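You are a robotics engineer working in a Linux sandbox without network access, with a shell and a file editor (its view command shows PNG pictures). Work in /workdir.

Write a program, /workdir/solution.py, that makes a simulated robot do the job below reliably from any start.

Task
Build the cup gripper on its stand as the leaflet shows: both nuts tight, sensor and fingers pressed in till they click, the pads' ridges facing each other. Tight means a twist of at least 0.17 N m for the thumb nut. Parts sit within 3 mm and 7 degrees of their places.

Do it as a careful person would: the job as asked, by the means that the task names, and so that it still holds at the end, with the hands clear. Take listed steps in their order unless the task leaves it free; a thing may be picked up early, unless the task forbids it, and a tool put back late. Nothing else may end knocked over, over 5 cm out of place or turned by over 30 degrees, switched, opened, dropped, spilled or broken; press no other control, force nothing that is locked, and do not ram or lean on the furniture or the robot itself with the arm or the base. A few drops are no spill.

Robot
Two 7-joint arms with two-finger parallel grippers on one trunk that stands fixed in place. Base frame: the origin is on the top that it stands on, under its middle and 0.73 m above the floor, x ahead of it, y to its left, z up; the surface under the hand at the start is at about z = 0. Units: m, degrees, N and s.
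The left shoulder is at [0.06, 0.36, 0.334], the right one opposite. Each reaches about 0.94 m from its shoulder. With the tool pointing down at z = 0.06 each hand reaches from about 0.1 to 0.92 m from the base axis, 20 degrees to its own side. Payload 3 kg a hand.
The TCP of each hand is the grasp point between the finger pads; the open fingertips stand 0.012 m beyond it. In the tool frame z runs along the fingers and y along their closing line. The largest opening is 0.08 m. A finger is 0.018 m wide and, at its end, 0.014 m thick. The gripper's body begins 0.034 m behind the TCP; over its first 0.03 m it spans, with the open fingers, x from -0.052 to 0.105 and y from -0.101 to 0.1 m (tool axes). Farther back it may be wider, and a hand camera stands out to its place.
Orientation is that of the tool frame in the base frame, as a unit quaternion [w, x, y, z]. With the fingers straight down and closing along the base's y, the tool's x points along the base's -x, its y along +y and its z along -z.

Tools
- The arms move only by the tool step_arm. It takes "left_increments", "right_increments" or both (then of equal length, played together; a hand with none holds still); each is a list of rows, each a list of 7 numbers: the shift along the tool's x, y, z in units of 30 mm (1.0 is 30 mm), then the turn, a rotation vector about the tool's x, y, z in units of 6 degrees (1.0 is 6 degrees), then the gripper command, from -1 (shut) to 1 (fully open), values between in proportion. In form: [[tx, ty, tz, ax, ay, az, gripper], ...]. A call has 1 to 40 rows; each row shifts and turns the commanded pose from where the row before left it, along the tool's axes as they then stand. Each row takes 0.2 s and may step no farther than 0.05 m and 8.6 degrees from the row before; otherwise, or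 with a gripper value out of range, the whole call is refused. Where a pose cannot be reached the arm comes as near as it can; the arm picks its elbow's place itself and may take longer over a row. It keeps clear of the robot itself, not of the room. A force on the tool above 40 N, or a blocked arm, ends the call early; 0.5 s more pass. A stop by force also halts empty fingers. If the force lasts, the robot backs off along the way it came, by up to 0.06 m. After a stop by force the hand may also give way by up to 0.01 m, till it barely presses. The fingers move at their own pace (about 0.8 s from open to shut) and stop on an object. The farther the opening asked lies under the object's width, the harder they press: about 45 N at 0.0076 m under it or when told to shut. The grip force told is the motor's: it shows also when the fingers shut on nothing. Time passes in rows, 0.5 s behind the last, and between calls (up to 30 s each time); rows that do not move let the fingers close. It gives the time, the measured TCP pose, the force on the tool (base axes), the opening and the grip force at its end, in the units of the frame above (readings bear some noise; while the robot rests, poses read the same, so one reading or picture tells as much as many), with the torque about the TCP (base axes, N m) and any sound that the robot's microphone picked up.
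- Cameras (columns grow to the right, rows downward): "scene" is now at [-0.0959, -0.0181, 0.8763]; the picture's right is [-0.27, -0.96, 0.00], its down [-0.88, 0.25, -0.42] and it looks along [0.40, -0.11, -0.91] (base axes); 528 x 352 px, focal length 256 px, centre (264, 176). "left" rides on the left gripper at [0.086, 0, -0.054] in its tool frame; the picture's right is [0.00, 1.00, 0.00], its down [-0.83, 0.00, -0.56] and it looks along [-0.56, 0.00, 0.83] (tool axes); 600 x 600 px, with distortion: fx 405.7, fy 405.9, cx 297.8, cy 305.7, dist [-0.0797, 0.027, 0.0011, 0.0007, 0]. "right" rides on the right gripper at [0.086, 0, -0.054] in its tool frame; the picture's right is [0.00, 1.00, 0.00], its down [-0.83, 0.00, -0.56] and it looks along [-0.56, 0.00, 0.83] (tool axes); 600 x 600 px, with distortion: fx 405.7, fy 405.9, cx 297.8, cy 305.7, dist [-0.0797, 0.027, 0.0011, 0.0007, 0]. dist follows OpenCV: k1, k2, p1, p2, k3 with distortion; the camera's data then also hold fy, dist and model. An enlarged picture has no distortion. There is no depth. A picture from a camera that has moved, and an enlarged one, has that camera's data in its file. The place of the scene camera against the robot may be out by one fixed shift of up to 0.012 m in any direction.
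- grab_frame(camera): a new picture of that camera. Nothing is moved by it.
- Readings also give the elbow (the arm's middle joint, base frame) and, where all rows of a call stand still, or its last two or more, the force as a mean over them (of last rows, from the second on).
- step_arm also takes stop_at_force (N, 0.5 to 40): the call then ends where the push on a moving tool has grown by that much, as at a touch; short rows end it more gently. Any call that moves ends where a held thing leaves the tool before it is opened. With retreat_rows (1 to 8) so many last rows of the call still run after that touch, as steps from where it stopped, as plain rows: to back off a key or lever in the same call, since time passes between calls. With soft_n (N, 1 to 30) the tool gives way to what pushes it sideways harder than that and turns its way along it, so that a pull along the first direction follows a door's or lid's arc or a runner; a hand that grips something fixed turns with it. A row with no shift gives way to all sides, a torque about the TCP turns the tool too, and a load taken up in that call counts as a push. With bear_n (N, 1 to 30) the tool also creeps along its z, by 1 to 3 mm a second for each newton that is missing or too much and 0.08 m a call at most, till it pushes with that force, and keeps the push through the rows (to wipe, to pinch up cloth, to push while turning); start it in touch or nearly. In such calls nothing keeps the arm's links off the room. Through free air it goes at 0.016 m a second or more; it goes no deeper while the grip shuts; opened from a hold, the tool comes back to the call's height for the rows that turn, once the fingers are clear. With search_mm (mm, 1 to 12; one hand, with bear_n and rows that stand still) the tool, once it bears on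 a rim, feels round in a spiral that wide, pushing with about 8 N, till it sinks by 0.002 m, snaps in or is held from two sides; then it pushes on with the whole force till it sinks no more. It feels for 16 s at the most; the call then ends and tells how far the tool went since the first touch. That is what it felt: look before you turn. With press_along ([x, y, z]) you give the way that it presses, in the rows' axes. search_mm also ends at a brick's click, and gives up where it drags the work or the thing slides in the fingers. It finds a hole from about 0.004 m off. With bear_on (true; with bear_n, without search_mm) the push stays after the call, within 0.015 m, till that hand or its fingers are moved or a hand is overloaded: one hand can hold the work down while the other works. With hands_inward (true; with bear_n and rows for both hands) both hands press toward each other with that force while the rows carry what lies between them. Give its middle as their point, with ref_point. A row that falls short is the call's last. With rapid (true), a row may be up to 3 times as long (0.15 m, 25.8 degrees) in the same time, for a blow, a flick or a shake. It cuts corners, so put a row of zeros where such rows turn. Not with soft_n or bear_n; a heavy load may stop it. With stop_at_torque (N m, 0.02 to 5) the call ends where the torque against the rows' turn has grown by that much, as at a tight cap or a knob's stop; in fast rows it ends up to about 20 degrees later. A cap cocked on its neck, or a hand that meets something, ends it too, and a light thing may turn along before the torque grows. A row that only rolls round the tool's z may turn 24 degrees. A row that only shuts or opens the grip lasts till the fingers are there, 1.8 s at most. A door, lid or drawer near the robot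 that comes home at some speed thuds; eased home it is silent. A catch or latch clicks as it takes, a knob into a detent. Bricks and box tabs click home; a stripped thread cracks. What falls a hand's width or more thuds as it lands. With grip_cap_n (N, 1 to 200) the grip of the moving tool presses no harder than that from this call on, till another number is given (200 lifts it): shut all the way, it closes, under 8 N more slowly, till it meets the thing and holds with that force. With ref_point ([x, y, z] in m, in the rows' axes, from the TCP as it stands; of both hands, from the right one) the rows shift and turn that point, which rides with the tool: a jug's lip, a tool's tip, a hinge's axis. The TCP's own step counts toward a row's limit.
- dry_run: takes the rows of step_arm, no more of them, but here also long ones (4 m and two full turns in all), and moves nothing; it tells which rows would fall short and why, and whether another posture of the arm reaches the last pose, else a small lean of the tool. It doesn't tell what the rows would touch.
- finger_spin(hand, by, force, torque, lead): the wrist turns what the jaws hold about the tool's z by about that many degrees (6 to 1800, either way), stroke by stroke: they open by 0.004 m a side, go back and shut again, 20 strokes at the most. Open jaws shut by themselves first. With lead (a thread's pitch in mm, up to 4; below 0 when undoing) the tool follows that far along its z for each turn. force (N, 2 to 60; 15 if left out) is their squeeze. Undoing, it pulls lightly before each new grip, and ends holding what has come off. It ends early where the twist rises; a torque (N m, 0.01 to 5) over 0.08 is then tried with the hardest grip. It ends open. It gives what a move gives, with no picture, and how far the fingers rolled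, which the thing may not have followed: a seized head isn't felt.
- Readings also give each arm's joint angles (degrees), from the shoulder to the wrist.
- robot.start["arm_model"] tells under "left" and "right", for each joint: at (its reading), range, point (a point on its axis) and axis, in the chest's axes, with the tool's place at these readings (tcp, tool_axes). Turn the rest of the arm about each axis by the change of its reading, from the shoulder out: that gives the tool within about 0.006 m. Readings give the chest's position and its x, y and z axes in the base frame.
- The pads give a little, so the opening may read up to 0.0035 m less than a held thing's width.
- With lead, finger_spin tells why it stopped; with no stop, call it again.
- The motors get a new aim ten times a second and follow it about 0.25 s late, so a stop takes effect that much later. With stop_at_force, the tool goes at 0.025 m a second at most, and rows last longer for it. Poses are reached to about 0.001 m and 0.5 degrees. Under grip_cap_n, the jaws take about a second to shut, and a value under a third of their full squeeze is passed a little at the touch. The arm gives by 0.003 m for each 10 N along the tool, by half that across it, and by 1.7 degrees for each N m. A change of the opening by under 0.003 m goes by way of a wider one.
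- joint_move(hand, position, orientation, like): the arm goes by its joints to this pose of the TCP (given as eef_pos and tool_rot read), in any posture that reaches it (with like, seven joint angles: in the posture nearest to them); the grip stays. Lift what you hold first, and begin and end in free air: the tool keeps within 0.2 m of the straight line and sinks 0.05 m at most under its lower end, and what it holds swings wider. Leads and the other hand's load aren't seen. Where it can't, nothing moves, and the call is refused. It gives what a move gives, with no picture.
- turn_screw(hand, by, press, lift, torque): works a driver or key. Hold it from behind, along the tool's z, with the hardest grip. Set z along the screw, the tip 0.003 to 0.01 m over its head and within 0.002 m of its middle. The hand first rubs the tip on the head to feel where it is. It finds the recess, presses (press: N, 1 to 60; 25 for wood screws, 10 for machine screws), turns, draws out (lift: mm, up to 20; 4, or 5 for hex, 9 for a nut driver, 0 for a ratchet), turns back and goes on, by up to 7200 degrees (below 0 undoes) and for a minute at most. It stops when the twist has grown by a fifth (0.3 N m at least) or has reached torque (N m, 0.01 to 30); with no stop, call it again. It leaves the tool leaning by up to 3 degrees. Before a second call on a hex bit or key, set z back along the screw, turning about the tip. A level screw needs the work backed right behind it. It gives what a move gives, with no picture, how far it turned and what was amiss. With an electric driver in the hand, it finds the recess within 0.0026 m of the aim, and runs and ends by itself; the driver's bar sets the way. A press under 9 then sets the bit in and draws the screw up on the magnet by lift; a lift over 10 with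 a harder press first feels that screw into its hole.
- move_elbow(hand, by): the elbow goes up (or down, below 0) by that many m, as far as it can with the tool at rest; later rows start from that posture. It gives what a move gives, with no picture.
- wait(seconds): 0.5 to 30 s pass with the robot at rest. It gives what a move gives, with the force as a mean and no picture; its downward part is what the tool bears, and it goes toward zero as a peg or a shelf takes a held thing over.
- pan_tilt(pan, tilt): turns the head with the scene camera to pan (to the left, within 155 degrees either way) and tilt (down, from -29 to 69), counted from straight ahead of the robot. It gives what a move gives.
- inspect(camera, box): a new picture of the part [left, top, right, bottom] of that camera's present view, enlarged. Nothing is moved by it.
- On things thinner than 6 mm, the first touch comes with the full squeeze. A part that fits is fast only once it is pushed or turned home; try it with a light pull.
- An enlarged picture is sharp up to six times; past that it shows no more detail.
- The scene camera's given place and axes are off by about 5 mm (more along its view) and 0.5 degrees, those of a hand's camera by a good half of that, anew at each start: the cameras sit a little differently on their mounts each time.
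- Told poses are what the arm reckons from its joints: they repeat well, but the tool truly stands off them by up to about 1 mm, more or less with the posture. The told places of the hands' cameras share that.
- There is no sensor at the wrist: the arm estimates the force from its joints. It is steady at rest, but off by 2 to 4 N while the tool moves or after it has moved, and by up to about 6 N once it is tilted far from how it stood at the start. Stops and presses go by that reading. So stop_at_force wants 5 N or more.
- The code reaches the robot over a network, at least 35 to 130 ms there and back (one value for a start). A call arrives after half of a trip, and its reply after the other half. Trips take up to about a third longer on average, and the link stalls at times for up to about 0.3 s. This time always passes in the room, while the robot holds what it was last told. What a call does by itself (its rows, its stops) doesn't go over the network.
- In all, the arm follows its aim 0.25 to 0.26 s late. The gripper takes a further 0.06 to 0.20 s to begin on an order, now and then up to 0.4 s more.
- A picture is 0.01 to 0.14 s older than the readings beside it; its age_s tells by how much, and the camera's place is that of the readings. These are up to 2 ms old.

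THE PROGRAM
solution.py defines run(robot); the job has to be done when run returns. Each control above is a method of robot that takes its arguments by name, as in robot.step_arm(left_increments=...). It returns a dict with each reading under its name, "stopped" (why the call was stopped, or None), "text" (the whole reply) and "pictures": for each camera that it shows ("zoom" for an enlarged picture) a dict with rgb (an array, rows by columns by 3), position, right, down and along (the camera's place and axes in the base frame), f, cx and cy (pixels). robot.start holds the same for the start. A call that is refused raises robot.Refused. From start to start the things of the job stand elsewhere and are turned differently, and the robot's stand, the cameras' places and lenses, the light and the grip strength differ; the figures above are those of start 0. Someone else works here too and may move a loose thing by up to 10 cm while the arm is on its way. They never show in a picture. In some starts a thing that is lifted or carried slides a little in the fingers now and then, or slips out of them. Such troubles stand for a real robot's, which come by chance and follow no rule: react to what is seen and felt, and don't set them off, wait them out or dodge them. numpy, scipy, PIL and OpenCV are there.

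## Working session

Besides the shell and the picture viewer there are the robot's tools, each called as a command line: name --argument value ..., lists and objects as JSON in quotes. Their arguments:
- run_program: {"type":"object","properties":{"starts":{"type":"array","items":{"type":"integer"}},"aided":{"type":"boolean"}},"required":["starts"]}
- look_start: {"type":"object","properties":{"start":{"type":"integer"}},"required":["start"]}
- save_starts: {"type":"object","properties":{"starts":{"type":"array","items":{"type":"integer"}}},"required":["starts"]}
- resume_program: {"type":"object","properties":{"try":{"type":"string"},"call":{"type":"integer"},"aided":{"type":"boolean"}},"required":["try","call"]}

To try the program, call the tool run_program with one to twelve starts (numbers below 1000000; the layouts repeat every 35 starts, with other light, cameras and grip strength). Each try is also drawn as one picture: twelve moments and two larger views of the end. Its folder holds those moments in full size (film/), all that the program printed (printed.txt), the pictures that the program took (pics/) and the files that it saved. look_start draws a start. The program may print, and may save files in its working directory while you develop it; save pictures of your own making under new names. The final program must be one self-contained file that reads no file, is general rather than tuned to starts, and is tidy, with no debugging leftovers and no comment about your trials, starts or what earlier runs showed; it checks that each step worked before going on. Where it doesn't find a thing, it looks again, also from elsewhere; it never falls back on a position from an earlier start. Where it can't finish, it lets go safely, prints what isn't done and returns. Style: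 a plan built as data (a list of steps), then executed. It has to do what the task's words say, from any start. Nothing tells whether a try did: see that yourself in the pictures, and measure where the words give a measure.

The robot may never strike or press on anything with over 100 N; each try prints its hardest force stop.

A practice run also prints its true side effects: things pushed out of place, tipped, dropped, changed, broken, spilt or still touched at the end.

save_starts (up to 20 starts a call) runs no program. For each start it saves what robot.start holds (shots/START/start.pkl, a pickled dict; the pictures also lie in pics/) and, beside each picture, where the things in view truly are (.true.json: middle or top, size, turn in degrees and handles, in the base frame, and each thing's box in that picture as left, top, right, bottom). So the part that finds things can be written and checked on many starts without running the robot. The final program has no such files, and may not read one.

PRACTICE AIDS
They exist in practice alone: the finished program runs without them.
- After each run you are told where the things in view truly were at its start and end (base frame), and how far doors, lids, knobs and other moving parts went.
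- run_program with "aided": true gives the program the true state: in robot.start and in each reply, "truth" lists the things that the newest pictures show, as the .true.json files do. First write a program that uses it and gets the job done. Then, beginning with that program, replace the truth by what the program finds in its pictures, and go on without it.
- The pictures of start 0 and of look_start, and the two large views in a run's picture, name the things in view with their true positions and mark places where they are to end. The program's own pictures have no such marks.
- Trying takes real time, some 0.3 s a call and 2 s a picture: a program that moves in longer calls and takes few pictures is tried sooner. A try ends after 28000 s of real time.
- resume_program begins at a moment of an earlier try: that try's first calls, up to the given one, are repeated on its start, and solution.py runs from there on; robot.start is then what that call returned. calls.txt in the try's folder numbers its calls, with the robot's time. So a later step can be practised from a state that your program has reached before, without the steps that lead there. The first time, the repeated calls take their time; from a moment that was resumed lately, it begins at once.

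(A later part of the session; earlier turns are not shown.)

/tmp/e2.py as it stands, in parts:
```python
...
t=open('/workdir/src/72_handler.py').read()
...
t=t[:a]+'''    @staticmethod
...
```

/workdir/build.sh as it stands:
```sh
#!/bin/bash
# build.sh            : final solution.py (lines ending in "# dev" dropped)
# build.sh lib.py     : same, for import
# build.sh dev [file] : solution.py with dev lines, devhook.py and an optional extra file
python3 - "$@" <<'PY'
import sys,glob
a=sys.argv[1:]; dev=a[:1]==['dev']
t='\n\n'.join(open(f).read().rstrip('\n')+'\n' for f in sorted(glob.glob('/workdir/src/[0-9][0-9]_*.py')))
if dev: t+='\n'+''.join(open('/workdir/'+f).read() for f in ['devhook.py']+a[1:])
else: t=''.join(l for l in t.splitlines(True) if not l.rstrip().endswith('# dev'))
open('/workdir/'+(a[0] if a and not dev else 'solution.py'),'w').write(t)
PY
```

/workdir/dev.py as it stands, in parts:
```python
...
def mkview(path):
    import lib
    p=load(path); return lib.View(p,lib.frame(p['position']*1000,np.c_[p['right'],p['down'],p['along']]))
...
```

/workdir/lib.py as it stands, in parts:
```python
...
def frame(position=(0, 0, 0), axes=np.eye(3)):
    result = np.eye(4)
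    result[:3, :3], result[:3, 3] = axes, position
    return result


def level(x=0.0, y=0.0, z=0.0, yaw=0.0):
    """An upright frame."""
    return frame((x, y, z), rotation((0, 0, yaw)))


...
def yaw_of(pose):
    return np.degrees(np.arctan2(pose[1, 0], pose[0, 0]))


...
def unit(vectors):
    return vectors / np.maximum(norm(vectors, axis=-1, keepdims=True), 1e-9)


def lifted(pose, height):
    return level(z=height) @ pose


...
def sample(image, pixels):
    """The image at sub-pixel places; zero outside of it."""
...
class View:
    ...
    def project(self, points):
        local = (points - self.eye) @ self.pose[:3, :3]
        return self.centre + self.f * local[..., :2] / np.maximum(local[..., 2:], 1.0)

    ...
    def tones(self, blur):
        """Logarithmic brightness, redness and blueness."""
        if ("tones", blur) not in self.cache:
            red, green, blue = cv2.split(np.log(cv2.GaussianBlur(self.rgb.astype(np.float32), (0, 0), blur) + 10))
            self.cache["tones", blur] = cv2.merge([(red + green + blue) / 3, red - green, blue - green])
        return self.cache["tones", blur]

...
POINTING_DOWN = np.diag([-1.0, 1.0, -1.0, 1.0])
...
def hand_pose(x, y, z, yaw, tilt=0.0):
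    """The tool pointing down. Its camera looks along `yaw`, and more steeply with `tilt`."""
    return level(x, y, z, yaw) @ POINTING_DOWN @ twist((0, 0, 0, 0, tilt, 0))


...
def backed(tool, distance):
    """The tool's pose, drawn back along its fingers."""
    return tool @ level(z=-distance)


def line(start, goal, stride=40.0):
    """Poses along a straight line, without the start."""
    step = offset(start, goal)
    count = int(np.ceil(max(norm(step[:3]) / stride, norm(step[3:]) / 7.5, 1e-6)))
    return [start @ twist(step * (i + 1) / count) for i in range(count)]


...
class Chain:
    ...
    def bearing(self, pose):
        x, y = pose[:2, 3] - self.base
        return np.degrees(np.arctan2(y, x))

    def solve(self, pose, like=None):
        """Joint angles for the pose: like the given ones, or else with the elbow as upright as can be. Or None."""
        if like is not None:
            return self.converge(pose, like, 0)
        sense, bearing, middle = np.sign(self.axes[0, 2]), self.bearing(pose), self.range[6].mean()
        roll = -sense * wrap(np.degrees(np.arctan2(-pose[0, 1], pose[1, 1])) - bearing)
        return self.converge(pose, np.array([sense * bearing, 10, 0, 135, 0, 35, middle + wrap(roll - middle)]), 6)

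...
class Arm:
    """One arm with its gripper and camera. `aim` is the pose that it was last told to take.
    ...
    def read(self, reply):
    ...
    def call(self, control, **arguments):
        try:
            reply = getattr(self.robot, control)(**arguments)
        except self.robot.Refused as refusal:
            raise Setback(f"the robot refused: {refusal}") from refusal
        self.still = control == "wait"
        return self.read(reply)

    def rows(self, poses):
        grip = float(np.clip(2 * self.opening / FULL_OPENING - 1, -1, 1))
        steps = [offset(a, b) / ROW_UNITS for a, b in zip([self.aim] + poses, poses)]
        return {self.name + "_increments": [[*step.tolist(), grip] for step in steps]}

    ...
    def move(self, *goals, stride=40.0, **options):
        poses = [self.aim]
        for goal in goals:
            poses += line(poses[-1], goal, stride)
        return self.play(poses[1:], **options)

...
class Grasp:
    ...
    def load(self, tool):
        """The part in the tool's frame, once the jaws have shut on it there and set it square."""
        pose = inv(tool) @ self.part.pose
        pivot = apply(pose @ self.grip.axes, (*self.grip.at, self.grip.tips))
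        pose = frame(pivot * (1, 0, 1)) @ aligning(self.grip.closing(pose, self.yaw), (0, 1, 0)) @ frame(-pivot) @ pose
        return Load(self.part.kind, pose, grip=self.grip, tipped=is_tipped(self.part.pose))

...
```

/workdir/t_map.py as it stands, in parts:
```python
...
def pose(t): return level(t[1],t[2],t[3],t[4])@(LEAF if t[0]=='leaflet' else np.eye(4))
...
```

View /workdir/runs/040_start551/film.png

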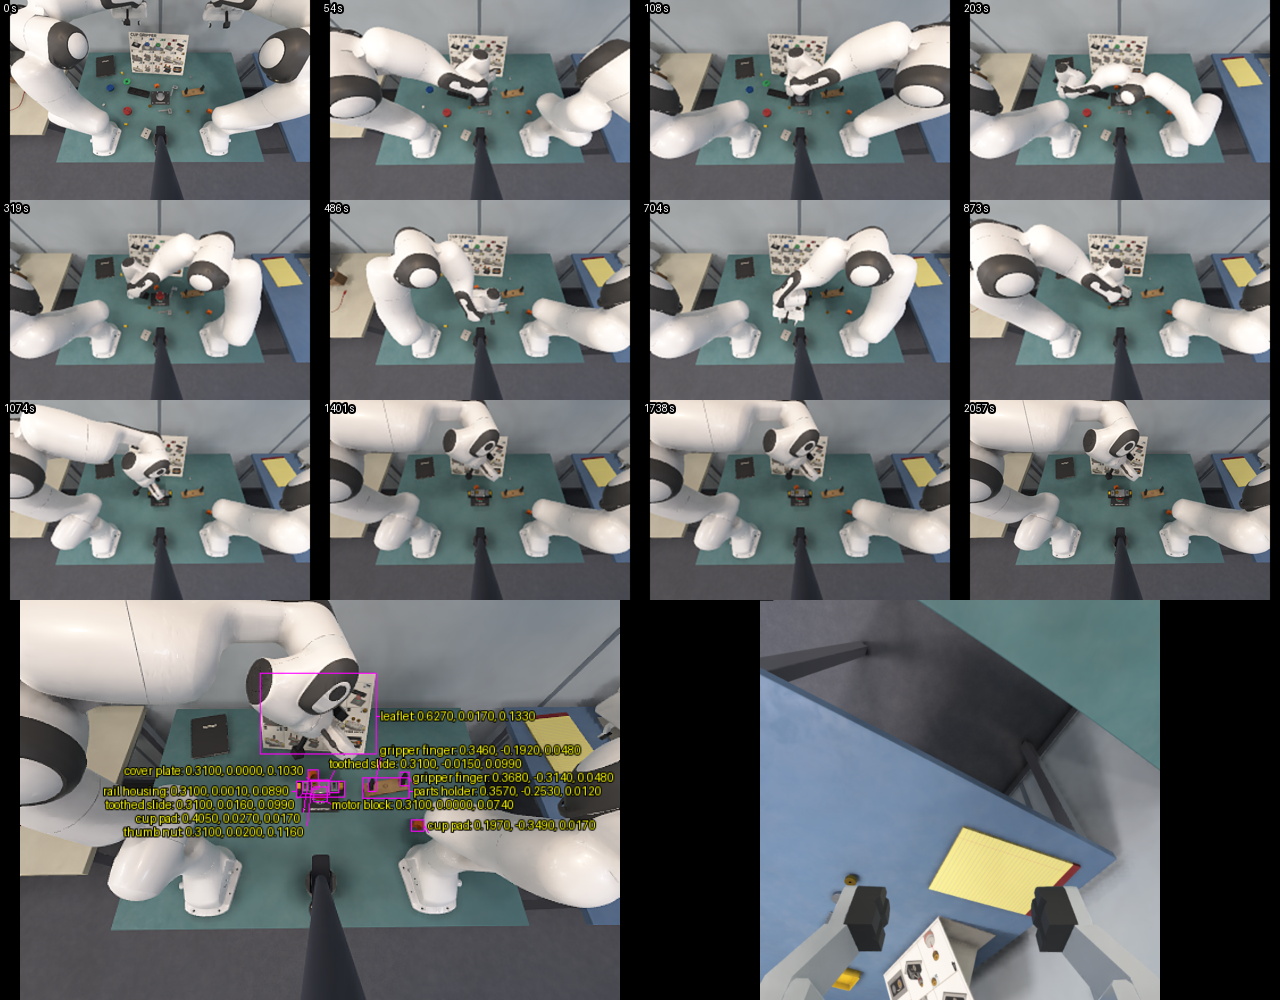

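```bash
cd /workdir && export OMP_NUM_THREADS=1 && cat devhook.py | head -70; cat > x_probe.py <<'EOF'
def run(robot):
    import pickle,types
    np.set_printoptions(precision=1,suppress=True,linewidth=170)
    s0=pickle.load(open('/workdir/shots/26/start.pkl','rb'))
    now=robot.wait(seconds=0.5)
    class R:
        start=s0; Refused=robot.Refused
        def __getattr__(self,k): return getattr(robot,k)
    arm=Arm(R(),'left'); arm.read(now); arm.aim=arm.pose; arm.opening=0
    print(arm.chain.range.T); print('joints',arm.joints,arm.pose, now['right_joint angles'], now['right_eef_pos'])
    print('upright',arm.chain.solve(arm.pose))
    def dry(name,*goals):
        poses=[arm.aim]
        for g in goals: poses+=line(poses[-1],g,20)
        try: print(name,robot.dry_run(**arm.rows(poses[1:41]))['text'][:700])
        except robot.Refused as e: print(name,'refused',e)
    dry('up',lifted(arm.aim,100)); dry('back',backed(arm.aim,100)); dry('up300',lifted(arm.aim,300))
    dry('out',lifted(arm.aim,80),frame((80,-80,80))@arm.aim)
    for k in range(5):
        ok=arm.move(lifted(arm.aim,max(210-arm.aim[2,3],0)),stop_at_force=15); print(ok,arm.joints,arm.pose[:3,3],arm.text[:300])
        handy=(*arm.chain.base+480*unit(arm.aim[:2,3]-arm.chain.base),380)
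        ok=arm.move(frame(handy,arm.aim[:3,:3]),stop_at_force=15); print(ok,arm.joints,arm.pose[:3,3],arm.text[:300])
        if k>1: break
    for by in (0.3,-0.1):
        try: arm.call('move_elbow',hand='left',by=by); print('elbow',by,arm.joints,arm.text[:300])
        except Setback as e: print(e)
EOF
./build.sh dev x_probe.py
```

```text
# ---- dev hooks
import pickle,os,sys,time,traceback
np.set_printoptions(precision=2,suppress=True,linewidth=220)
DEV=dict(n=0,calls=0,fast=False,resume=None,t=0,after=None,keep=False,step=0,seen=set())
LOG=open('log.txt','w'); TRUTH=open('truth.txt','w')
def trace(*a): print('%4d'%DEV['t'],*a,file=LOG,flush=True)
def listing(T): return ' '.join('%s(%d,%d,%d|%.2f)'%(t.kind,*t.pose[:2,3],yaw_of(t.pose),t.score) for t in T)
def describe(P,n=0):
    if P[2,2]<0: return '[%d %d %d yaw %d tilt %d]'%(*P[:3,3],np.degrees(np.arctan2(-P[0,1],P[1,1])),np.degrees(np.arcsin(P[2,0])))
    return str(np.round([*P[:3,3],yaw_of(P)],n))
def sound(arm): return [l for l in arm.text.split('\n') if 'sound' in l.lower() or 'hear' in l.lower()]
def show(tag,view,things,screens=()):
    im=(255*(view.rgb[:,:,::-1]/255.)**.7).astype('u1').copy()
    for k,t in enumerate(things):
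        px=view.outline(t.shape,t.pose,list(screens)+[o.solid for o in things if o is not t and len(things)<20 and tag=='aside'])[1]
        for u,v in px: cv2.circle(im,(int(round(u*16)),int(round(v*16))),12,(255,0,255),-1,cv2.LINE_AA,4)
        if tag=='round' and len(px): cv2.putText(im,'%s %.2f'%(t.kind,t.score),tuple(int(c) for c in px.mean(0)),0,.45,(0,255,255),1,cv2.LINE_AA)
    DEV['n']+=1; name='o%03d_%s_%s'%(DEV['n'],tag,things[0].kind if tag not in('round','aside') else '')
    cv2.imwrite(name+'.jpg',im); trace('   #',name)
    if tag!='round' or DEV['keep']: pickle.dump((dict(jpg=cv2.imencode('.png' if DEV['keep'] else '.jpg',view.rgb,[1,95])[1],f=view.f,cx=view.centre[0]+.5,cy=view.centre[1]+.5),view.pose,[(t.kind,t.pose) for t in things],[(next((k for k in SHAPES if SHAPES[k] is b),None) or ('trunk' if b in TRUNK.values() else float(2*b.solids[0].outline[:,1].max())),p) for b,p in screens]),open(name+'.pkl','wb'))
class Counted:
    def __init__(s,robot): s.r=robot; s.start=robot.start; s.Refused=robot.Refused
    def __getattr__(s,name):
        def f(**k):
            DEV['calls']+=1; r=getattr(s.r,name)(**k); DEV['t']=r.get('time',DEV['t'])
            for t in r.get('truth') or []:
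                key=(t['name'],*np.round(np.array(t['centre'])/.004),round(t['tilt']/10))
                if key not in DEV['seen']: DEV['seen'].add(key); print('%4d'%DEV['t'],t['name'],np.round(np.array(t['centre'])*1000,1),t['yaw'],t['tilt'],file=TRUTH,flush=True)
            extra={k:v for k,v in r.items() if not k.startswith(('left','right','chest','head','every row','stopped')) and 'times;' not in k and 'stops so far' not in k and k not in('stopped','text','time','pictures','truth')}
            if extra: trace('   EXTRA',name,extra)
            elif name!='dry_run' and any(w in r.get('text','') for w in ('click','thud','crack')): trace('   TEXT',r['text'][:150],r['text'][-150:])
            return r
        return f
def flat(x):
    if isinstance(x,Thing): return ('T',type(x).__name__,{k:flat(v) for k,v in vars(x).items()})
    if isinstance(x,Grip): return ('G',vars(x))
    return [flat(y) for y in x] if isinstance(x,list) else x
def unflat(x):
    if isinstance(x,tuple) and x[0]=='T': return globals()[x[1]](**{k:unflat(v) for k,v in x[2].items()})
    if isinstance(x,tuple) and x[0]=='G': return Grip(**{k:v for k,v in x[1].items() if k!='x'})
    return [unflat(y) for y in x] if isinstance(x,list) else x
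def checkpoint(b,tag,loc=None):
    for a in b.arms: a.call('wait',seconds=.5) if a is b.active and tag=='lowered' else None
    trace('== checkpoint',tag,'call',DEV['calls'])
    pickle.dump(dict(table={k:flat(v) for k,v in vars(b.table).items() if k!='steps'},arms=[{k:flat(v) for k,v in vars(a).items() if k not in('robot','chain','reply')} for a in b.arms],
      active=b.active and b.active.name,step=DEV['step'],holds={k:{s:(a.name,c) for s,(a,c) in d.items()} for k,d in b.holds.items()},model=DEV['start'],seat=loc and loc.get('seat'),fseat=loc and loc['fitting'].seat),open('state%d.pkl'%DEV['calls'],'wb'))
    if DEV.get('until')==tag or DEV.get('until')==(tag,loc and loc['step'].kind): raise SystemExit
def fail_fast(e):
    trace('SETBACK',e)
    if isinstance(e,Exception) and not isinstance(e,Setback): trace('CRASH',traceback.format_exc())
    DEV['setbacks']=DEV.get('setbacks',0)+1
    if DEV['fast'] or DEV['setbacks']>DEV.get('most',9): raise SystemExit
def restore(robot):
    run_,call=DEV['resume']; S=pickle.load(open('/workdir/runs/%s/state%d.pkl'%(run_,call),'rb'))
    robot.start=DEV['start']=S['model']; b=Builder(robot,[s for s in PLAN if isinstance(s,Step)]); DEV['calls']=call
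    vars(b.table).update({k:unflat(v) for k,v in S['table'].items()})
    for a,d in zip(b.arms,S['arms']): vars(a).update({k:unflat(v) for k,v in d.items()})
    arm={a.name:a for a in b.arms}
    b.active=arm.get(S['active']); b.S=S; b.holds.update({k:{s:(arm[n],c) for s,(n,c) in d.items()} for k,d in S.get('holds',{}).items()}); b.holds['nut'].update({i:(arm[n],c) for i,(n,c) in enumerate(S.get('nuts',[]))})
    if 'step' in S: DEV['step']=S['step']
    else:
        for t in b.table.built[1:]: b.table.expected[t.kind]-=1
        DEV['step']=next(i for i,s in enumerate(PLAN) if isinstance(s,Step) and b.table.open_seats(s))
    for a in b.arms: a.stand=a.stand if a.stand is not None else level(359.8,-149.4,0,90)
    return b
def resumed(robot):
    if not DEV['resume']: return None
    b=restore(robot)
    if DEV['after']: DEV['after'](b)
```

resume_program --try "040_start551" --call 743

```text
start 551: the program ran to its end; ended at 991 s after 13 calls; force stops 0; side effects: grip nut is still touched; picture: runs/041_start551/film.png
truly, at the start (base frame, m): adapter disc middle [0.396, 0.393, 0.006], turned -136.0 degrees; light ring middle [0.453, 0.269, 0.005], turned 164.0 degrees; motor block middle [0.2, 0.236, 0.024], turned 55.0 degrees; rail housing middle [0.355, 0.167, 0.009], turned -105.0 degrees; cover plate middle [0.045, 0.097, 0.005], turned -25.0 degrees; toothed slide middle [0.362, -0.105, 0.011], turned -16.0 degrees; cup pad middle [0.197, -0.349, 0.017], turned -27.0 degrees; toothed slide middle [0.194, -0.033, 0.011], turned -83.0 degrees; end stop middle [0.53, 0.314, 0.011], turned 116.0 degrees; cup pad middle [0.405, 0.027, 0.017], turned 23.0 degrees; gripper finger middle [0.346, -0.192, 0.048], turned -80.0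 degrees; gripper finger middle [0.368, -0.314, 0.048], turned -80.0 degrees; cup sensor middle [0.489, -0.246, 0.016], turned -133.0 degrees; leaflet middle [0.627, 0.017, 0.133], turned -94.0 degrees
truly, at the end (base frame, m): adapter disc middle [0.31, 0.0, 0.034], turned 90.0 degrees; motor block middle [0.31, 0.0, 0.074], turned 90.0 degrees; rail housing middle [0.31, 0.001, 0.089], turned -90.0 degrees; cover plate middle [0.31, 0.0, 0.103], turned 90.0 degrees; toothed slide middle [0.31, 0.016, 0.099], turned 91.0 degrees; cup pad middle [0.197, -0.349, 0.017], turned -27.0 degrees; toothed slide middle [0.31, -0.015, 0.099], turned -89.0 degrees; end stop middle [0.311, -0.072, 0.099], turned 91.0 degrees; cup pad middle [0.405, 0.027, 0.017], turned 23.0 degrees; thumb nut middle [0.31, 0.02, 0.116], turned 75.0 degrees; gripper finger middle [0.346, -0.192, 0.048], turned -80.0 degrees; thumb nut middle [0.24, 0.08, 0.211], turned -71.0 degrees; gripper finger middle [0.368, -0.314, 0.048], turned -80.0 degrees; leaflet middle [0.627, 0.017, 0.133], turned -94.0 degrees; parts holder middle [0.357, -0.253, 0.012], turned -80.0 degrees
.0856, 0.218]
left_tool_rot: [0.092, 0.496, 0.862, -0.053]
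left_contact_force: [0.6, -0.1, -2.0]
left_ft_torque: [0.24, -0.03, 0.12]
left_width: 0.0221
left_gripper_force: 23.9
left_joint angles: [-70.2, 11.3, 133.3, 143.8, 163.5, -32.8, -164.0]
left_elbow: [0.119
True [ -70.2   11.3  133.3  143.8  163.4  -32.8 -164. ] [236.8  85.6 218. ] time: 986.6
left_eef_pos: [0.2368, 0.0856, 0.218]
left_tool_rot: [0.092, 0.496, 0.862, -0.053]
left_contact_force: [0.7, 0.0, -2.4]
left_mean force: [0.71, -0.1, -2.2]
left_ft_torque: [0.19, 0.02, 0.08]
left_width: 0.0221
left_gripper_force: 24.3
left_joint angles: [-70.2, 11.3, 133.3, 143.8, 163.4,
False [ -69.8   11.   132.8  143.3  163.8  -32.9 -164.4] [237.8  83.6 219.2] time: 987.4
left_eef_pos: [0.2378, 0.0836, 0.2192]
left_tool_rot: [0.092, 0.496, 0.862, -0.053]
left_contact_force: [0.8, 1.0, -0.8]
left_ft_torque: [0.07, -0.01, 0.11]
left_width: 0.0221
left_gripper_force: 23.8
left_joint angles: [-69.8, 11.0, 132.8, 143.3, 163.8, -32.9, -164.4]
left_elbow: [0.119
True [ -69.8   11.   132.8  143.4  163.8  -32.9 -164.4] [237.8  83.7 219.2] time: 988.2
left_eef_pos: [0.2378, 0.0837, 0.2192]
left_tool_rot: [0.092, 0.496, 0.862, -0.053]
left_contact_force: [1.0, 0.4, -0.7]
left_mean force: [1.03, 0.39, -0.74]
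left_ft_torque: [0.13, 0.05, 0.1]
left_width: 0.0221
left_gripper_force: 23.7
left_joint angles: [-69.8, 11.0, 132.8, 143.4, 163.8
False [ -70.2   11.4  133.5  143.4  162.9  -32.6 -163.4] [239.4  82.  220.4] time: 989.1
left_eef_pos: [0.2394, 0.082, 0.2204]
left_tool_rot: [0.098, 0.496, 0.861, -0.055]
left_contact_force: [-0.2, 0.6, -0.8]
left_ft_torque: [0.05, -0.09, 0.12]
left_width: 0.0221
left_gripper_force: 23.9
left_joint angles: [-70.2, 11.4, 133.5, 143.4, 162.9, -32.6, -163.4]
left_elbow: [0.119
elbow 0.3 [ -70.1   11.4  133.5  143.4  162.9  -32.6 -163.4] time: 990.0
left_eef_pos: [0.2393, 0.0819, 0.2204]
left_tool_rot: [0.098, 0.496, 0.861, -0.055]
left_contact_force: [-0.6, 0.9, -1.1]
left_ft_torque: [0.02, -0.12, 0.09]
left_width: 0.0221
left_gripper_force: 23.7
left_joint angles: [-70.1, 11.4, 133.5, 143.4, 162.9, -32.6, -163.4]
left_elbow: [0.11
elbow -0.1 [ -70.1   11.4  133.5  143.4  162.9  -32.6 -163.4] time: 990.9
left_eef_pos: [0.2394, 0.0819, 0.2204]
left_tool_rot: [0.098, 0.496, 0.861, -0.055]
left_contact_force: [-0.3, 0.6, -1.5]
left_ft_torque: [0.05, -0.09, 0.09]
left_width: 0.0221
left_gripper_force: 23.9
left_joint angles: [-70.1, 11.4, 133.5, 143.4, 162.9, -32.6, -163.4]
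left_elbow: [0.11
```

```bash
cd /workdir; grep -v -E "^(left|right)_" runs/041_start551/printed.txt | cut -c1-900 | head -50
```

```text
[[-164.  -99. -164.    6. -164.  -33. -209.]
 [ 164.   99.  164.  174.  164.  179.  119.]]
joints [  10.2   11.4   62.4  157.   114.4  -13.9 -105.1] [[ -0.5   0.9   0.1 232.6]
 [  0.8   0.5  -0.2  92. ]
 [ -0.2   0.   -1.   93.4]
 [  0.    0.    0.    1. ]] [-27.5, -27.4, -28.2, 135.7, -13.4, 69.5, 11.3] [0.2728, -0.7235, 0.3805]
upright [ 67.9   0.5   6.3 169.5  68.2  -3.5 -54.2]
up every row is in reach
back every row is in reach
up300 left hand would fall short: row 7, 8, 9, 10, 11, 12, 13, 14, 15 (row 7: joint 5, 6 at its end (1 is at the shoulder); short by 0.015 m and 0.0 degrees; another posture of the arm reaches the last pose)
out every row is in reach
True [ -59.7   14.7  125.9  146.4  154.8  -32.9 -153.8] [232.7  92.8 209.9] time: 984.7
False [ -70.2   11.3  133.3  143.8  163.5  -32.8 -164. ] [236.7  85.6 218. ] time: 985.8
True [ -70.2   11.3  133.3  143.8  163.4  -32.8 -164. ] [236.8  85.6 218. ] time: 986.6
False [ -69.8   11.   132.8  143.3  163.8  -32.9 -164.4] [237.8  83.6 219.2] time: 987.4
True [ -69.8   11.   132.8  143.4  163.8  -32.9 -164.4] [237.8  83.7 219.2] time: 988.2
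False [ -70.2   11.4  133.5  143.4  162.9  -32.6 -163.4] [239.4  82.  220.4] time: 989.1
elbow 0.3 [ -70.1   11.4  133.5  143.4  162.9  -32.6 -163.4] time: 990.0
elbow -0.1 [ -70.1   11.4  133.5  143.4  162.9  -32.6 -163.4] time: 990.9
```

```bash
cd /workdir && export OMP_NUM_THREADS=1; sed -n '/def tones/,/^    def /p' src/30_vision.py; cat > t547.py <<'EOF'
import dev,lib,numpy as np,json,glob,cv2
from lib import *
def stats(f,pts=()):
    v=dev.mkview(f); t=v.tones(1.0); m=t[(t[...,1]<-.12)&(t[...,1]>-.45)&(abs(t[...,2])<.15)]
    print(f[5:],round(len(m)/t[...,0].size,2),np.median(m,0) if len(m) else None,'all',np.median(t.reshape(-1,3),0),*[ (np.median(sample(t[...,k],v.project(np.array(p)+np.random.normal(0,1,(20,3))))) .round(2)) for p in pts for k in (1,2)])
    return v
for r,y,x in (('547',50,360),('526',100,360),('528',100,360),('530',150,360),('533',50,360),('534',50,360),('535',-50,360),('542',-150,360),('548',150,360),('551',0,310),('553',150,360),('558',150,360)):
    fs=sorted(glob.glob('runs/040_start%s/pics/0*_zoom.png'%r))
    stats(fs[0],[(x,y+50,8),(x-20,y-52,8)])
    for c in ('left','right'):
        v=dev.mkview('runs/040_start%s/pics/000_%s.png'%(r,c)); t=v.tones(1.0); m=t[(t[...,1]<-.12)&(t[...,1]>-.45)&(abs(t[...,2])<.15)]; print('    ',c,round(len(m)/t[...,0].size,2),np.median(m,0) if len(m) else None,end='')
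    print()
EOF
python t547.py; for s in runs/036_start*; do grep "# joints" $s/log.txt; done | sed 's/.*\[//; s/\]//' | awk '{n++; if($6<0)a++; if($6<5)b++; if($6<10)c++; if($6<15)d++; if($6<15)print} END{print n,a,b,c,d}' | tail -40
```

```text
    def tones(self, blur):
        """Logarithmic brightness, redness and blueness."""
        if ("tones", blur) not in self.cache:
            red, green, blue = cv2.split(np.log(cv2.GaussianBlur(self.rgb.astype(np.float32), (0, 0), blur) + 10))
            self.cache["tones", blur] = cv2.merge([(red + green + blue) / 3, red - green, blue - green])
        return self.cache["tones", blur]

    def tensor(self, blur):
040_start547/pics/009_zoom.png 0.0 [ 5.1  -0.12 -0.1 ] all [ 5.12 -0.07 -0.12] 0.22 -0.12 0.16 -0.1
     left 0.37 [ 4.68 -0.24 -0.02]     right 0.51 [ 4.7  -0.24 -0.02]
040_start526/pics/009_zoom.png 0.79 [ 4.93 -0.25 -0.02] all [ 4.92 -0.24 -0.02] 0.03 0.01 0.02 0.01
     left 0.43 [ 4.76 -0.27 -0.01]     right 0.4 [ 4.67 -0.29  0.05]
040_start528/pics/009_zoom.png 0.75 [ 4.93 -0.19 -0.05] all [ 4.93 -0.18 -0.05] 0.09 -0.03 0.1 -0.04
     left 0.4 [ 4.86 -0.28  0.02]     right 0.32 [ 4.42 -0.28  0.04]
040_start530/pics/009_zoom.png 0.84 [ 4.76 -0.27 -0.  ] all [ 4.75 -0.27 -0.  ] 0.0 0.02 0.01 0.01
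     left 0.37 [ 4.58 -0.16 -0.05]     right 0.53 [ 4.73 -0.33  0.05]
040_start533/pics/009_zoom.png 0.8 [ 4.87 -0.28  0.01] all [ 4.87 -0.28  0.01] 0.0 0.03 0.01 0.03
     left 0.31 [ 4.58 -0.26 -0.01]     right 0.45 [ 4.71 -0.28  0.04]
040_start534/pics/009_zoom.png 0.77 [ 4.91 -0.28 -0.02] all [ 4.9  -0.27 -0.02] -0.01 -0.0 0.0 -0.0
     left 0.29 [ 4.75 -0.29 -0.01]     right 0.36 [ 4.57 -0.26 -0.01]
040_start535/pics/009_zoom.png 0.83 [ 5.04 -0.27 -0.01] all [ 5.03 -0.26 -0.  ] 0.01 0.02 0.01 0.02
     left 0.39 [ 4.72 -0.27 -0.  ]     right 0.46 [ 4.68 -0.26  0.  ]
040_start542/pics/009_zoom.png 0.86 [ 4.85 -0.29 -0.02] all [ 4.84 -0.29 -0.02] -0.03 0.01 -0.02 0.01
     left 0.29 [ 4.7  -0.23 -0.05]     right 0.36 [ 4.68 -0.23 -0.03]
040_start548/pics/009_zoom.png 0.81 [ 4.98 -0.22 -0.01] all [ 4.97 -0.21 -0.01] 0.06 0.02 0.06 0.0
     left 0.37 [ 4.81 -0.18 -0.04]     right 0.37 [ 4.85 -0.23  0.02]
040_start551/pics/009_zoom.png 0.75 [ 4.98 -0.26 -0.01] all [ 4.97 -0.25 -0.01] 0.02 0.02 0.02 0.02
     left 0.11 [ 4.63 -0.26 -0.01]     right 0.36 [ 4.68 -0.28  0.03]
040_start553/pics/009_zoom.png 0.79 [ 4.89 -0.25 -0.01] all [ 4.88 -0.24 -0.01] 0.03 0.02 0.04 0.0
     left 0.39 [ 4.69 -0.26  0.  ]     right 0.43 [ 4.7  -0.26  0.  ]
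040_start558/pics/009_zoom.png 0.81 [ 4.9  -0.24 -0.01] all [ 4.89 -0.23 -0.01] 0.04 0.02 0.05 0.01
     left 0.38 [ 4.72 -0.24 -0.  ]     right 0.44 [ 4.76 -0.27  0.01]
 73.3  25.9   7.6 136.9 -13.6  -4.4   2.6
-21.3   1.7   4.  165.5  -1.7  12.8 -53.5
 15.3  -1.   -4.1 168.4  -0.3  12.7 -78.5
 32.    3.7  30.3 163.   -7.6  13.9   3.8
 34.1  -1.7 -23.9 169.5  -2.   11.8 -78.2
 76.2  24.9  -0.1 131.1  -5.5  12.2  10.4
 66.5  25.    2.1 129.3  -1.4  13.9  -1.5
 20.1  -0.5  11.3 166.1   1.   14.3 -50.1
 -5.1  17.3  50.  163.  -38.9 -31.5 -10.5
 15.9   5.4  11.3 159.7  -3.5  14.8 -16.8
  5.2   1.4   9.5 164.   -1.3  14.6  32.1
  19.4   -3.1   -3.9  168.3   -0.6   14.5 -177.3
 -7.7   0.1  -8.2 166.7  -0.5  13.5  41.3
 10.6  13.7   1.8 148.4  35.7   8.8 -62.2
1049 2 2 3 14
```

```bash
cd /workdir && export OMP_NUM_THREADS=1 && sed -n '/^class View/,/def project/p' src/30_vision.py; cat > x_probe.py <<'EOF'
def run(robot):
    import pickle,types
    np.set_printoptions(precision=1,suppress=True,linewidth=170)
    s0=pickle.load(open('/workdir/shots/26/start.pkl','rb'))
    now=robot.wait(seconds=0.5)
    class R:
        start=s0; Refused=robot.Refused
        def __getattr__(self,k): return getattr(robot,k)
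    arm=Arm(R(),'left'); arm.read(now); arm.aim=arm.pose; arm.opening=0
    ok=arm.move(lifted(arm.aim,max(210-arm.aim[2,3],0)),stop_at_force=15); print('>',ok,arm.joints,arm.pose[:3,3])
    b=arm.chain.bearing(arm.aim); yaw=yaw_of(arm.aim@POINTING_DOWN); print('> bearing',b,'yaw',yaw)
    def jm(name,pose,like=True):
        joints=arm.chain.solve(pose); x,y,z,w=Rotation.from_matrix(pose[:3,:3]).as_quat().tolist()
        try:
            arm.call('joint_move',hand='left',position=(pose[:3,3]/1000).tolist(),orientation=[w,x,y,z],**(dict(like=joints.tolist()) if like else {}))
            arm.aim=arm.pose; print('> OK',name,joints,arm.joints,arm.pose[:3,3],arm.width,arm.text.split('time:')[0][:200]); return True
        except Setback as e: print('> no',name,joints,str(e)[:400])
    done=jm('parking',arm.parking)
    for r,z,turn,tilt in itertools.product((480,400,560),(380,480,300),(0,30,60),(0,)):
        if done: break
        done=jm((r,z,turn),level(*arm.chain.base,0,b+turn)@hand_pose(r,0,z,0,tilt))
    if not done: jm('free',level(*arm.chain.base,0,b)@hand_pose(480,0,380,0),False)
EOF
./build.sh dev x_probe.py
```

```text
class View:
    """An enlarged picture (free of distortion) and the frame of the camera that took it."""

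    def __init__(self, picture, pose):
        self.rgb, self.pose = picture["rgb"], pose
        self.f, self.centre = picture["f"], np.array([picture["cx"], picture["cy"]]) - 0.5
        self.size = np.array(self.rgb.shape[1::-1])
        self.cache = {}

    @property
    def eye(self):
        return self.pose[:3, 3]

    def project(self, points):
```

resume_program --try "040_start551" --call 743

```text
start 551: the program ran to its end; ended at 988 s after 31 calls; force stops 0; side effects: grip nut is still touched; picture: runs/042_start551/film.png
truly, at the start (base frame, m): adapter disc middle [0.396, 0.393, 0.006], turned -136.0 degrees; light ring middle [0.453, 0.269, 0.005], turned 164.0 degrees; motor block middle [0.2, 0.236, 0.024], turned 55.0 degrees; rail housing middle [0.355, 0.167, 0.009], turned -105.0 degrees; cover plate middle [0.045, 0.097, 0.005], turned -25.0 degrees; toothed slide middle [0.362, -0.105, 0.011], turned -16.0 degrees; cup pad middle [0.197, -0.349, 0.017], turned -27.0 degrees; toothed slide middle [0.194, -0.033, 0.011], turned -83.0 degrees; end stop middle [0.53, 0.314, 0.011], turned 116.0 degrees; cup pad middle [0.405, 0.027, 0.017], turned 23.0 degrees; gripper finger middle [0.346, -0.192, 0.048], turned -80.0 degrees; gripper finger middle [0.368, -0.314, 0.048], turned -80.0 degrees; cup sensor middle [0.489, -0.246, 0.016], turned -133.0 degrees; leaflet middle [0.627, 0.017, 0.133], turned -94.0 degrees
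truly, at the end (base frame, m): adapter disc middle [0.31, 0.0, 0.034], turned 90.0 degrees; motor block middle [0.31, 0.0, 0.074], turned 90.0 degrees; rail housing middle [0.31, 0.001, 0.089], turned -90.0 degrees; cover plate middle [0.31, 0.0, 0.103], turned 90.0 degrees; toothed slide middle [0.31, 0.016, 0.099], turned 91.0 degrees; end stop middle [0.31, 0.073, 0.099], turned -89.0 degrees; cup pad middle [0.197, -0.349, 0.017], turned -27.0 degrees; toothed slide middle [0.31, -0.015, 0.099], turned -89.0 degrees; cup pad middle [0.405, 0.027, 0.017], turned 23.0 degrees; thumb nut middle [0.31, 0.02, 0.116], turned 75.0 degrees; gripper finger middle [0.346, -0.192, 0.048], turned -80.0 degrees; thumb nut middle [0.233, 0.091, 0.2], turned -71.0 degrees; gripper finger middle [0.368, -0.314, 0.048], turned -80.0 degrees; leaflet middle [0.627, 0.017, 0.133], turned -94.0 degrees; parts holder middle [0.357, -0.253, 0.012], turned -80.0 degrees
e; nothing moved
> no (480, 300, 30) [ 27.2  -9.4  -0.  134.3  -0.   55.1  -0. ] the robot refused: it found no way there; nothing moved
> no (480, 300, 60) [ -2.8  -9.4  -0.  134.3  -0.   55.1  -0. ] the robot refused: it found no way there; nothing moved
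> no (400, 380, 0) [ 57.2 -28.   -0.  139.6  -0.   68.4  -0. ] the robot refused: it found no way there; nothing moved
> no (400, 380, 30) [ 27.2 -28.   -0.  139.6  -0.   68.4  -0. ] the robot refused: it found no way there; nothing moved
> no (400, 380, 60) [ -2.8 -28.   -0.  139.6  -0.   68.4  -0. ] the robot refused: it found no way there; nothing moved
> no (400, 480, 0) [ 57.2 -28.6  -0.  125.5  -0.   83.2  -0. ] the robot refused: it found no way there; nothing moved
> no (400, 480, 30) [ 27.2 -28.6  -0.  125.5  -0.   83.2  -0. ] the robot refused: it found no way there; nothing moved
> no (400, 480, 60) [ -2.8 -28.6  -0.  125.5  -0.   83.2  -0. ] the robot refused: it found no way there; nothing moved
> no (400, 300, 0) [ 57.2 -23.6  -0.  148.1  -0.   55.5  -0. ] the robot refused: it found no way there; nothing moved
> no (400, 300, 30) [ 27.2 -23.6  -0.  148.1  -0.   55.5  -0. ] the robot refused: it found no way there; nothing moved
> no (400, 300, 60) [ -2.8 -23.6  -0.  148.1  -0.   55.5  -0. ] the robot refused: it found no way there; nothing moved
> no (560, 380, 0) [ 57.2   0.3  -0.  111.   -0.   68.7  -0. ] the robot refused: it found no way there; nothing moved
> no (560, 380, 30) [ 27.2   0.3  -0.  111.   -0.   68.7  -0. ] the robot refused: it found no way there; nothing moved
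> no (560, 380, 60) [ -2.8   0.3  -0.  111.   -0.   68.7  -0. ] the robot refused: it found no way there; nothing moved
> no (560, 480, 0) [57.2 -0.3 -0.  97.1  0.  83.2 -0. ] the robot refused: it found no way there; nothing moved
> no (560, 480, 30) [27.2 -0.3 -0.  97.1  0.  83.2 -0. ] the robot refused: it found no way there; nothing moved
> no (560, 480, 60) [-2.8 -0.3 -0.  97.1  0.  83.2 -0. ] the robot refused: it found no way there; nothing moved
> no (560, 300, 0) [ 57.2   3.9  -0.  118.6  -0.   57.5  -0. ] the robot refused: it found no way there; nothing moved
> no (560, 300, 30) [ 27.2   3.9  -0.  118.6  -0.   57.5  -0. ] the robot refused: it found no way there; nothing moved
> no (560, 300, 60) [ -2.8   3.9  -0.  118.6  -0.   57.5  -0. ] the robot refused: it found no way there; nothing moved
> no free [ 57.2 -13.6  -0.  126.5  -0.   67.1  -0. ] the robot refused: it found no way there; nothing moved
```

```bash
cd /workdir; grep "^>" runs/042_start551/printed.txt | cut -c1-600 | head -14; grep "^>" runs/042_start551/printed.txt | tail -2 | cut -c1-500
```

```text
> True [ -59.3   14.9  125.6  146.5  154.4  -32.9 -153.4] [232.9  92.7 209.8]
> bearing -57.19018509195082 yaw -59.962598917040204
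> no parking [-60.  -24.3  -0.  136.5  -0.   67.8  -0. ] the robot refused: it found no way there; nothing moved
> no (480, 380, 0) [ 57.2 -13.6  -0.  126.5  -0.   67.1  -0. ] the robot refused: it found no way there; nothing moved
> no (480, 380, 30) [ 27.2 -13.6  -0.  126.5  -0.   67.1  -0. ] the robot refused: it found no way there; nothing moved
> no (480, 380, 60) [ -2.8 -13.6  -0.  126.5  -0.   67.1  -0. ] the robot refused: it found no way there; nothing moved
> no (480, 480, 0) [ 57.2 -14.6  -0.  112.9  -0.   81.7  -0. ] the robot refused: it found no way there; nothing moved
> no (480, 480, 30) [ 27.2 -14.6  -0.  112.9  -0.   81.7  -0. ] the robot refused: it found no way there; nothing moved
> no (480, 480, 60) [ -2.8 -14.6  -0.  112.9  -0.   81.7  -0. ] the robot refused: it found no way there; nothing moved
> no (480, 300, 0) [ 57.2  -9.4  -0.  134.3  -0.   55.1  -0. ] the robot refused: it found no way there; nothing moved
> no (480, 300, 30) [ 27.2  -9.4  -0.  134.3  -0.   55.1  -0. ] the robot refused: it found no way there; nothing moved
> no (480, 300, 60) [ -2.8  -9.4  -0.  134.3  -0.   55.1  -0. ] the robot refused: it found no way there; nothing moved
> no (400, 380, 0) [ 57.2 -28.   -0.  139.6  -0.   68.4  -0. ] the robot refused: it found no way there; nothing moved
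> no (400, 380, 30) [ 27.2 -28.   -0.  139.6  -0.   68.4  -0. ] the robot refused: it found no way there; nothing moved
> no (560, 300, 60) [ -2.8   3.9  -0.  118.6  -0.   57.5  -0. ] the robot refused: it found no way there; nothing moved
> no free [ 57.2 -13.6  -0.  126.5  -0.   67.1  -0. ] the robot refused: it found no way there; nothing moved
```

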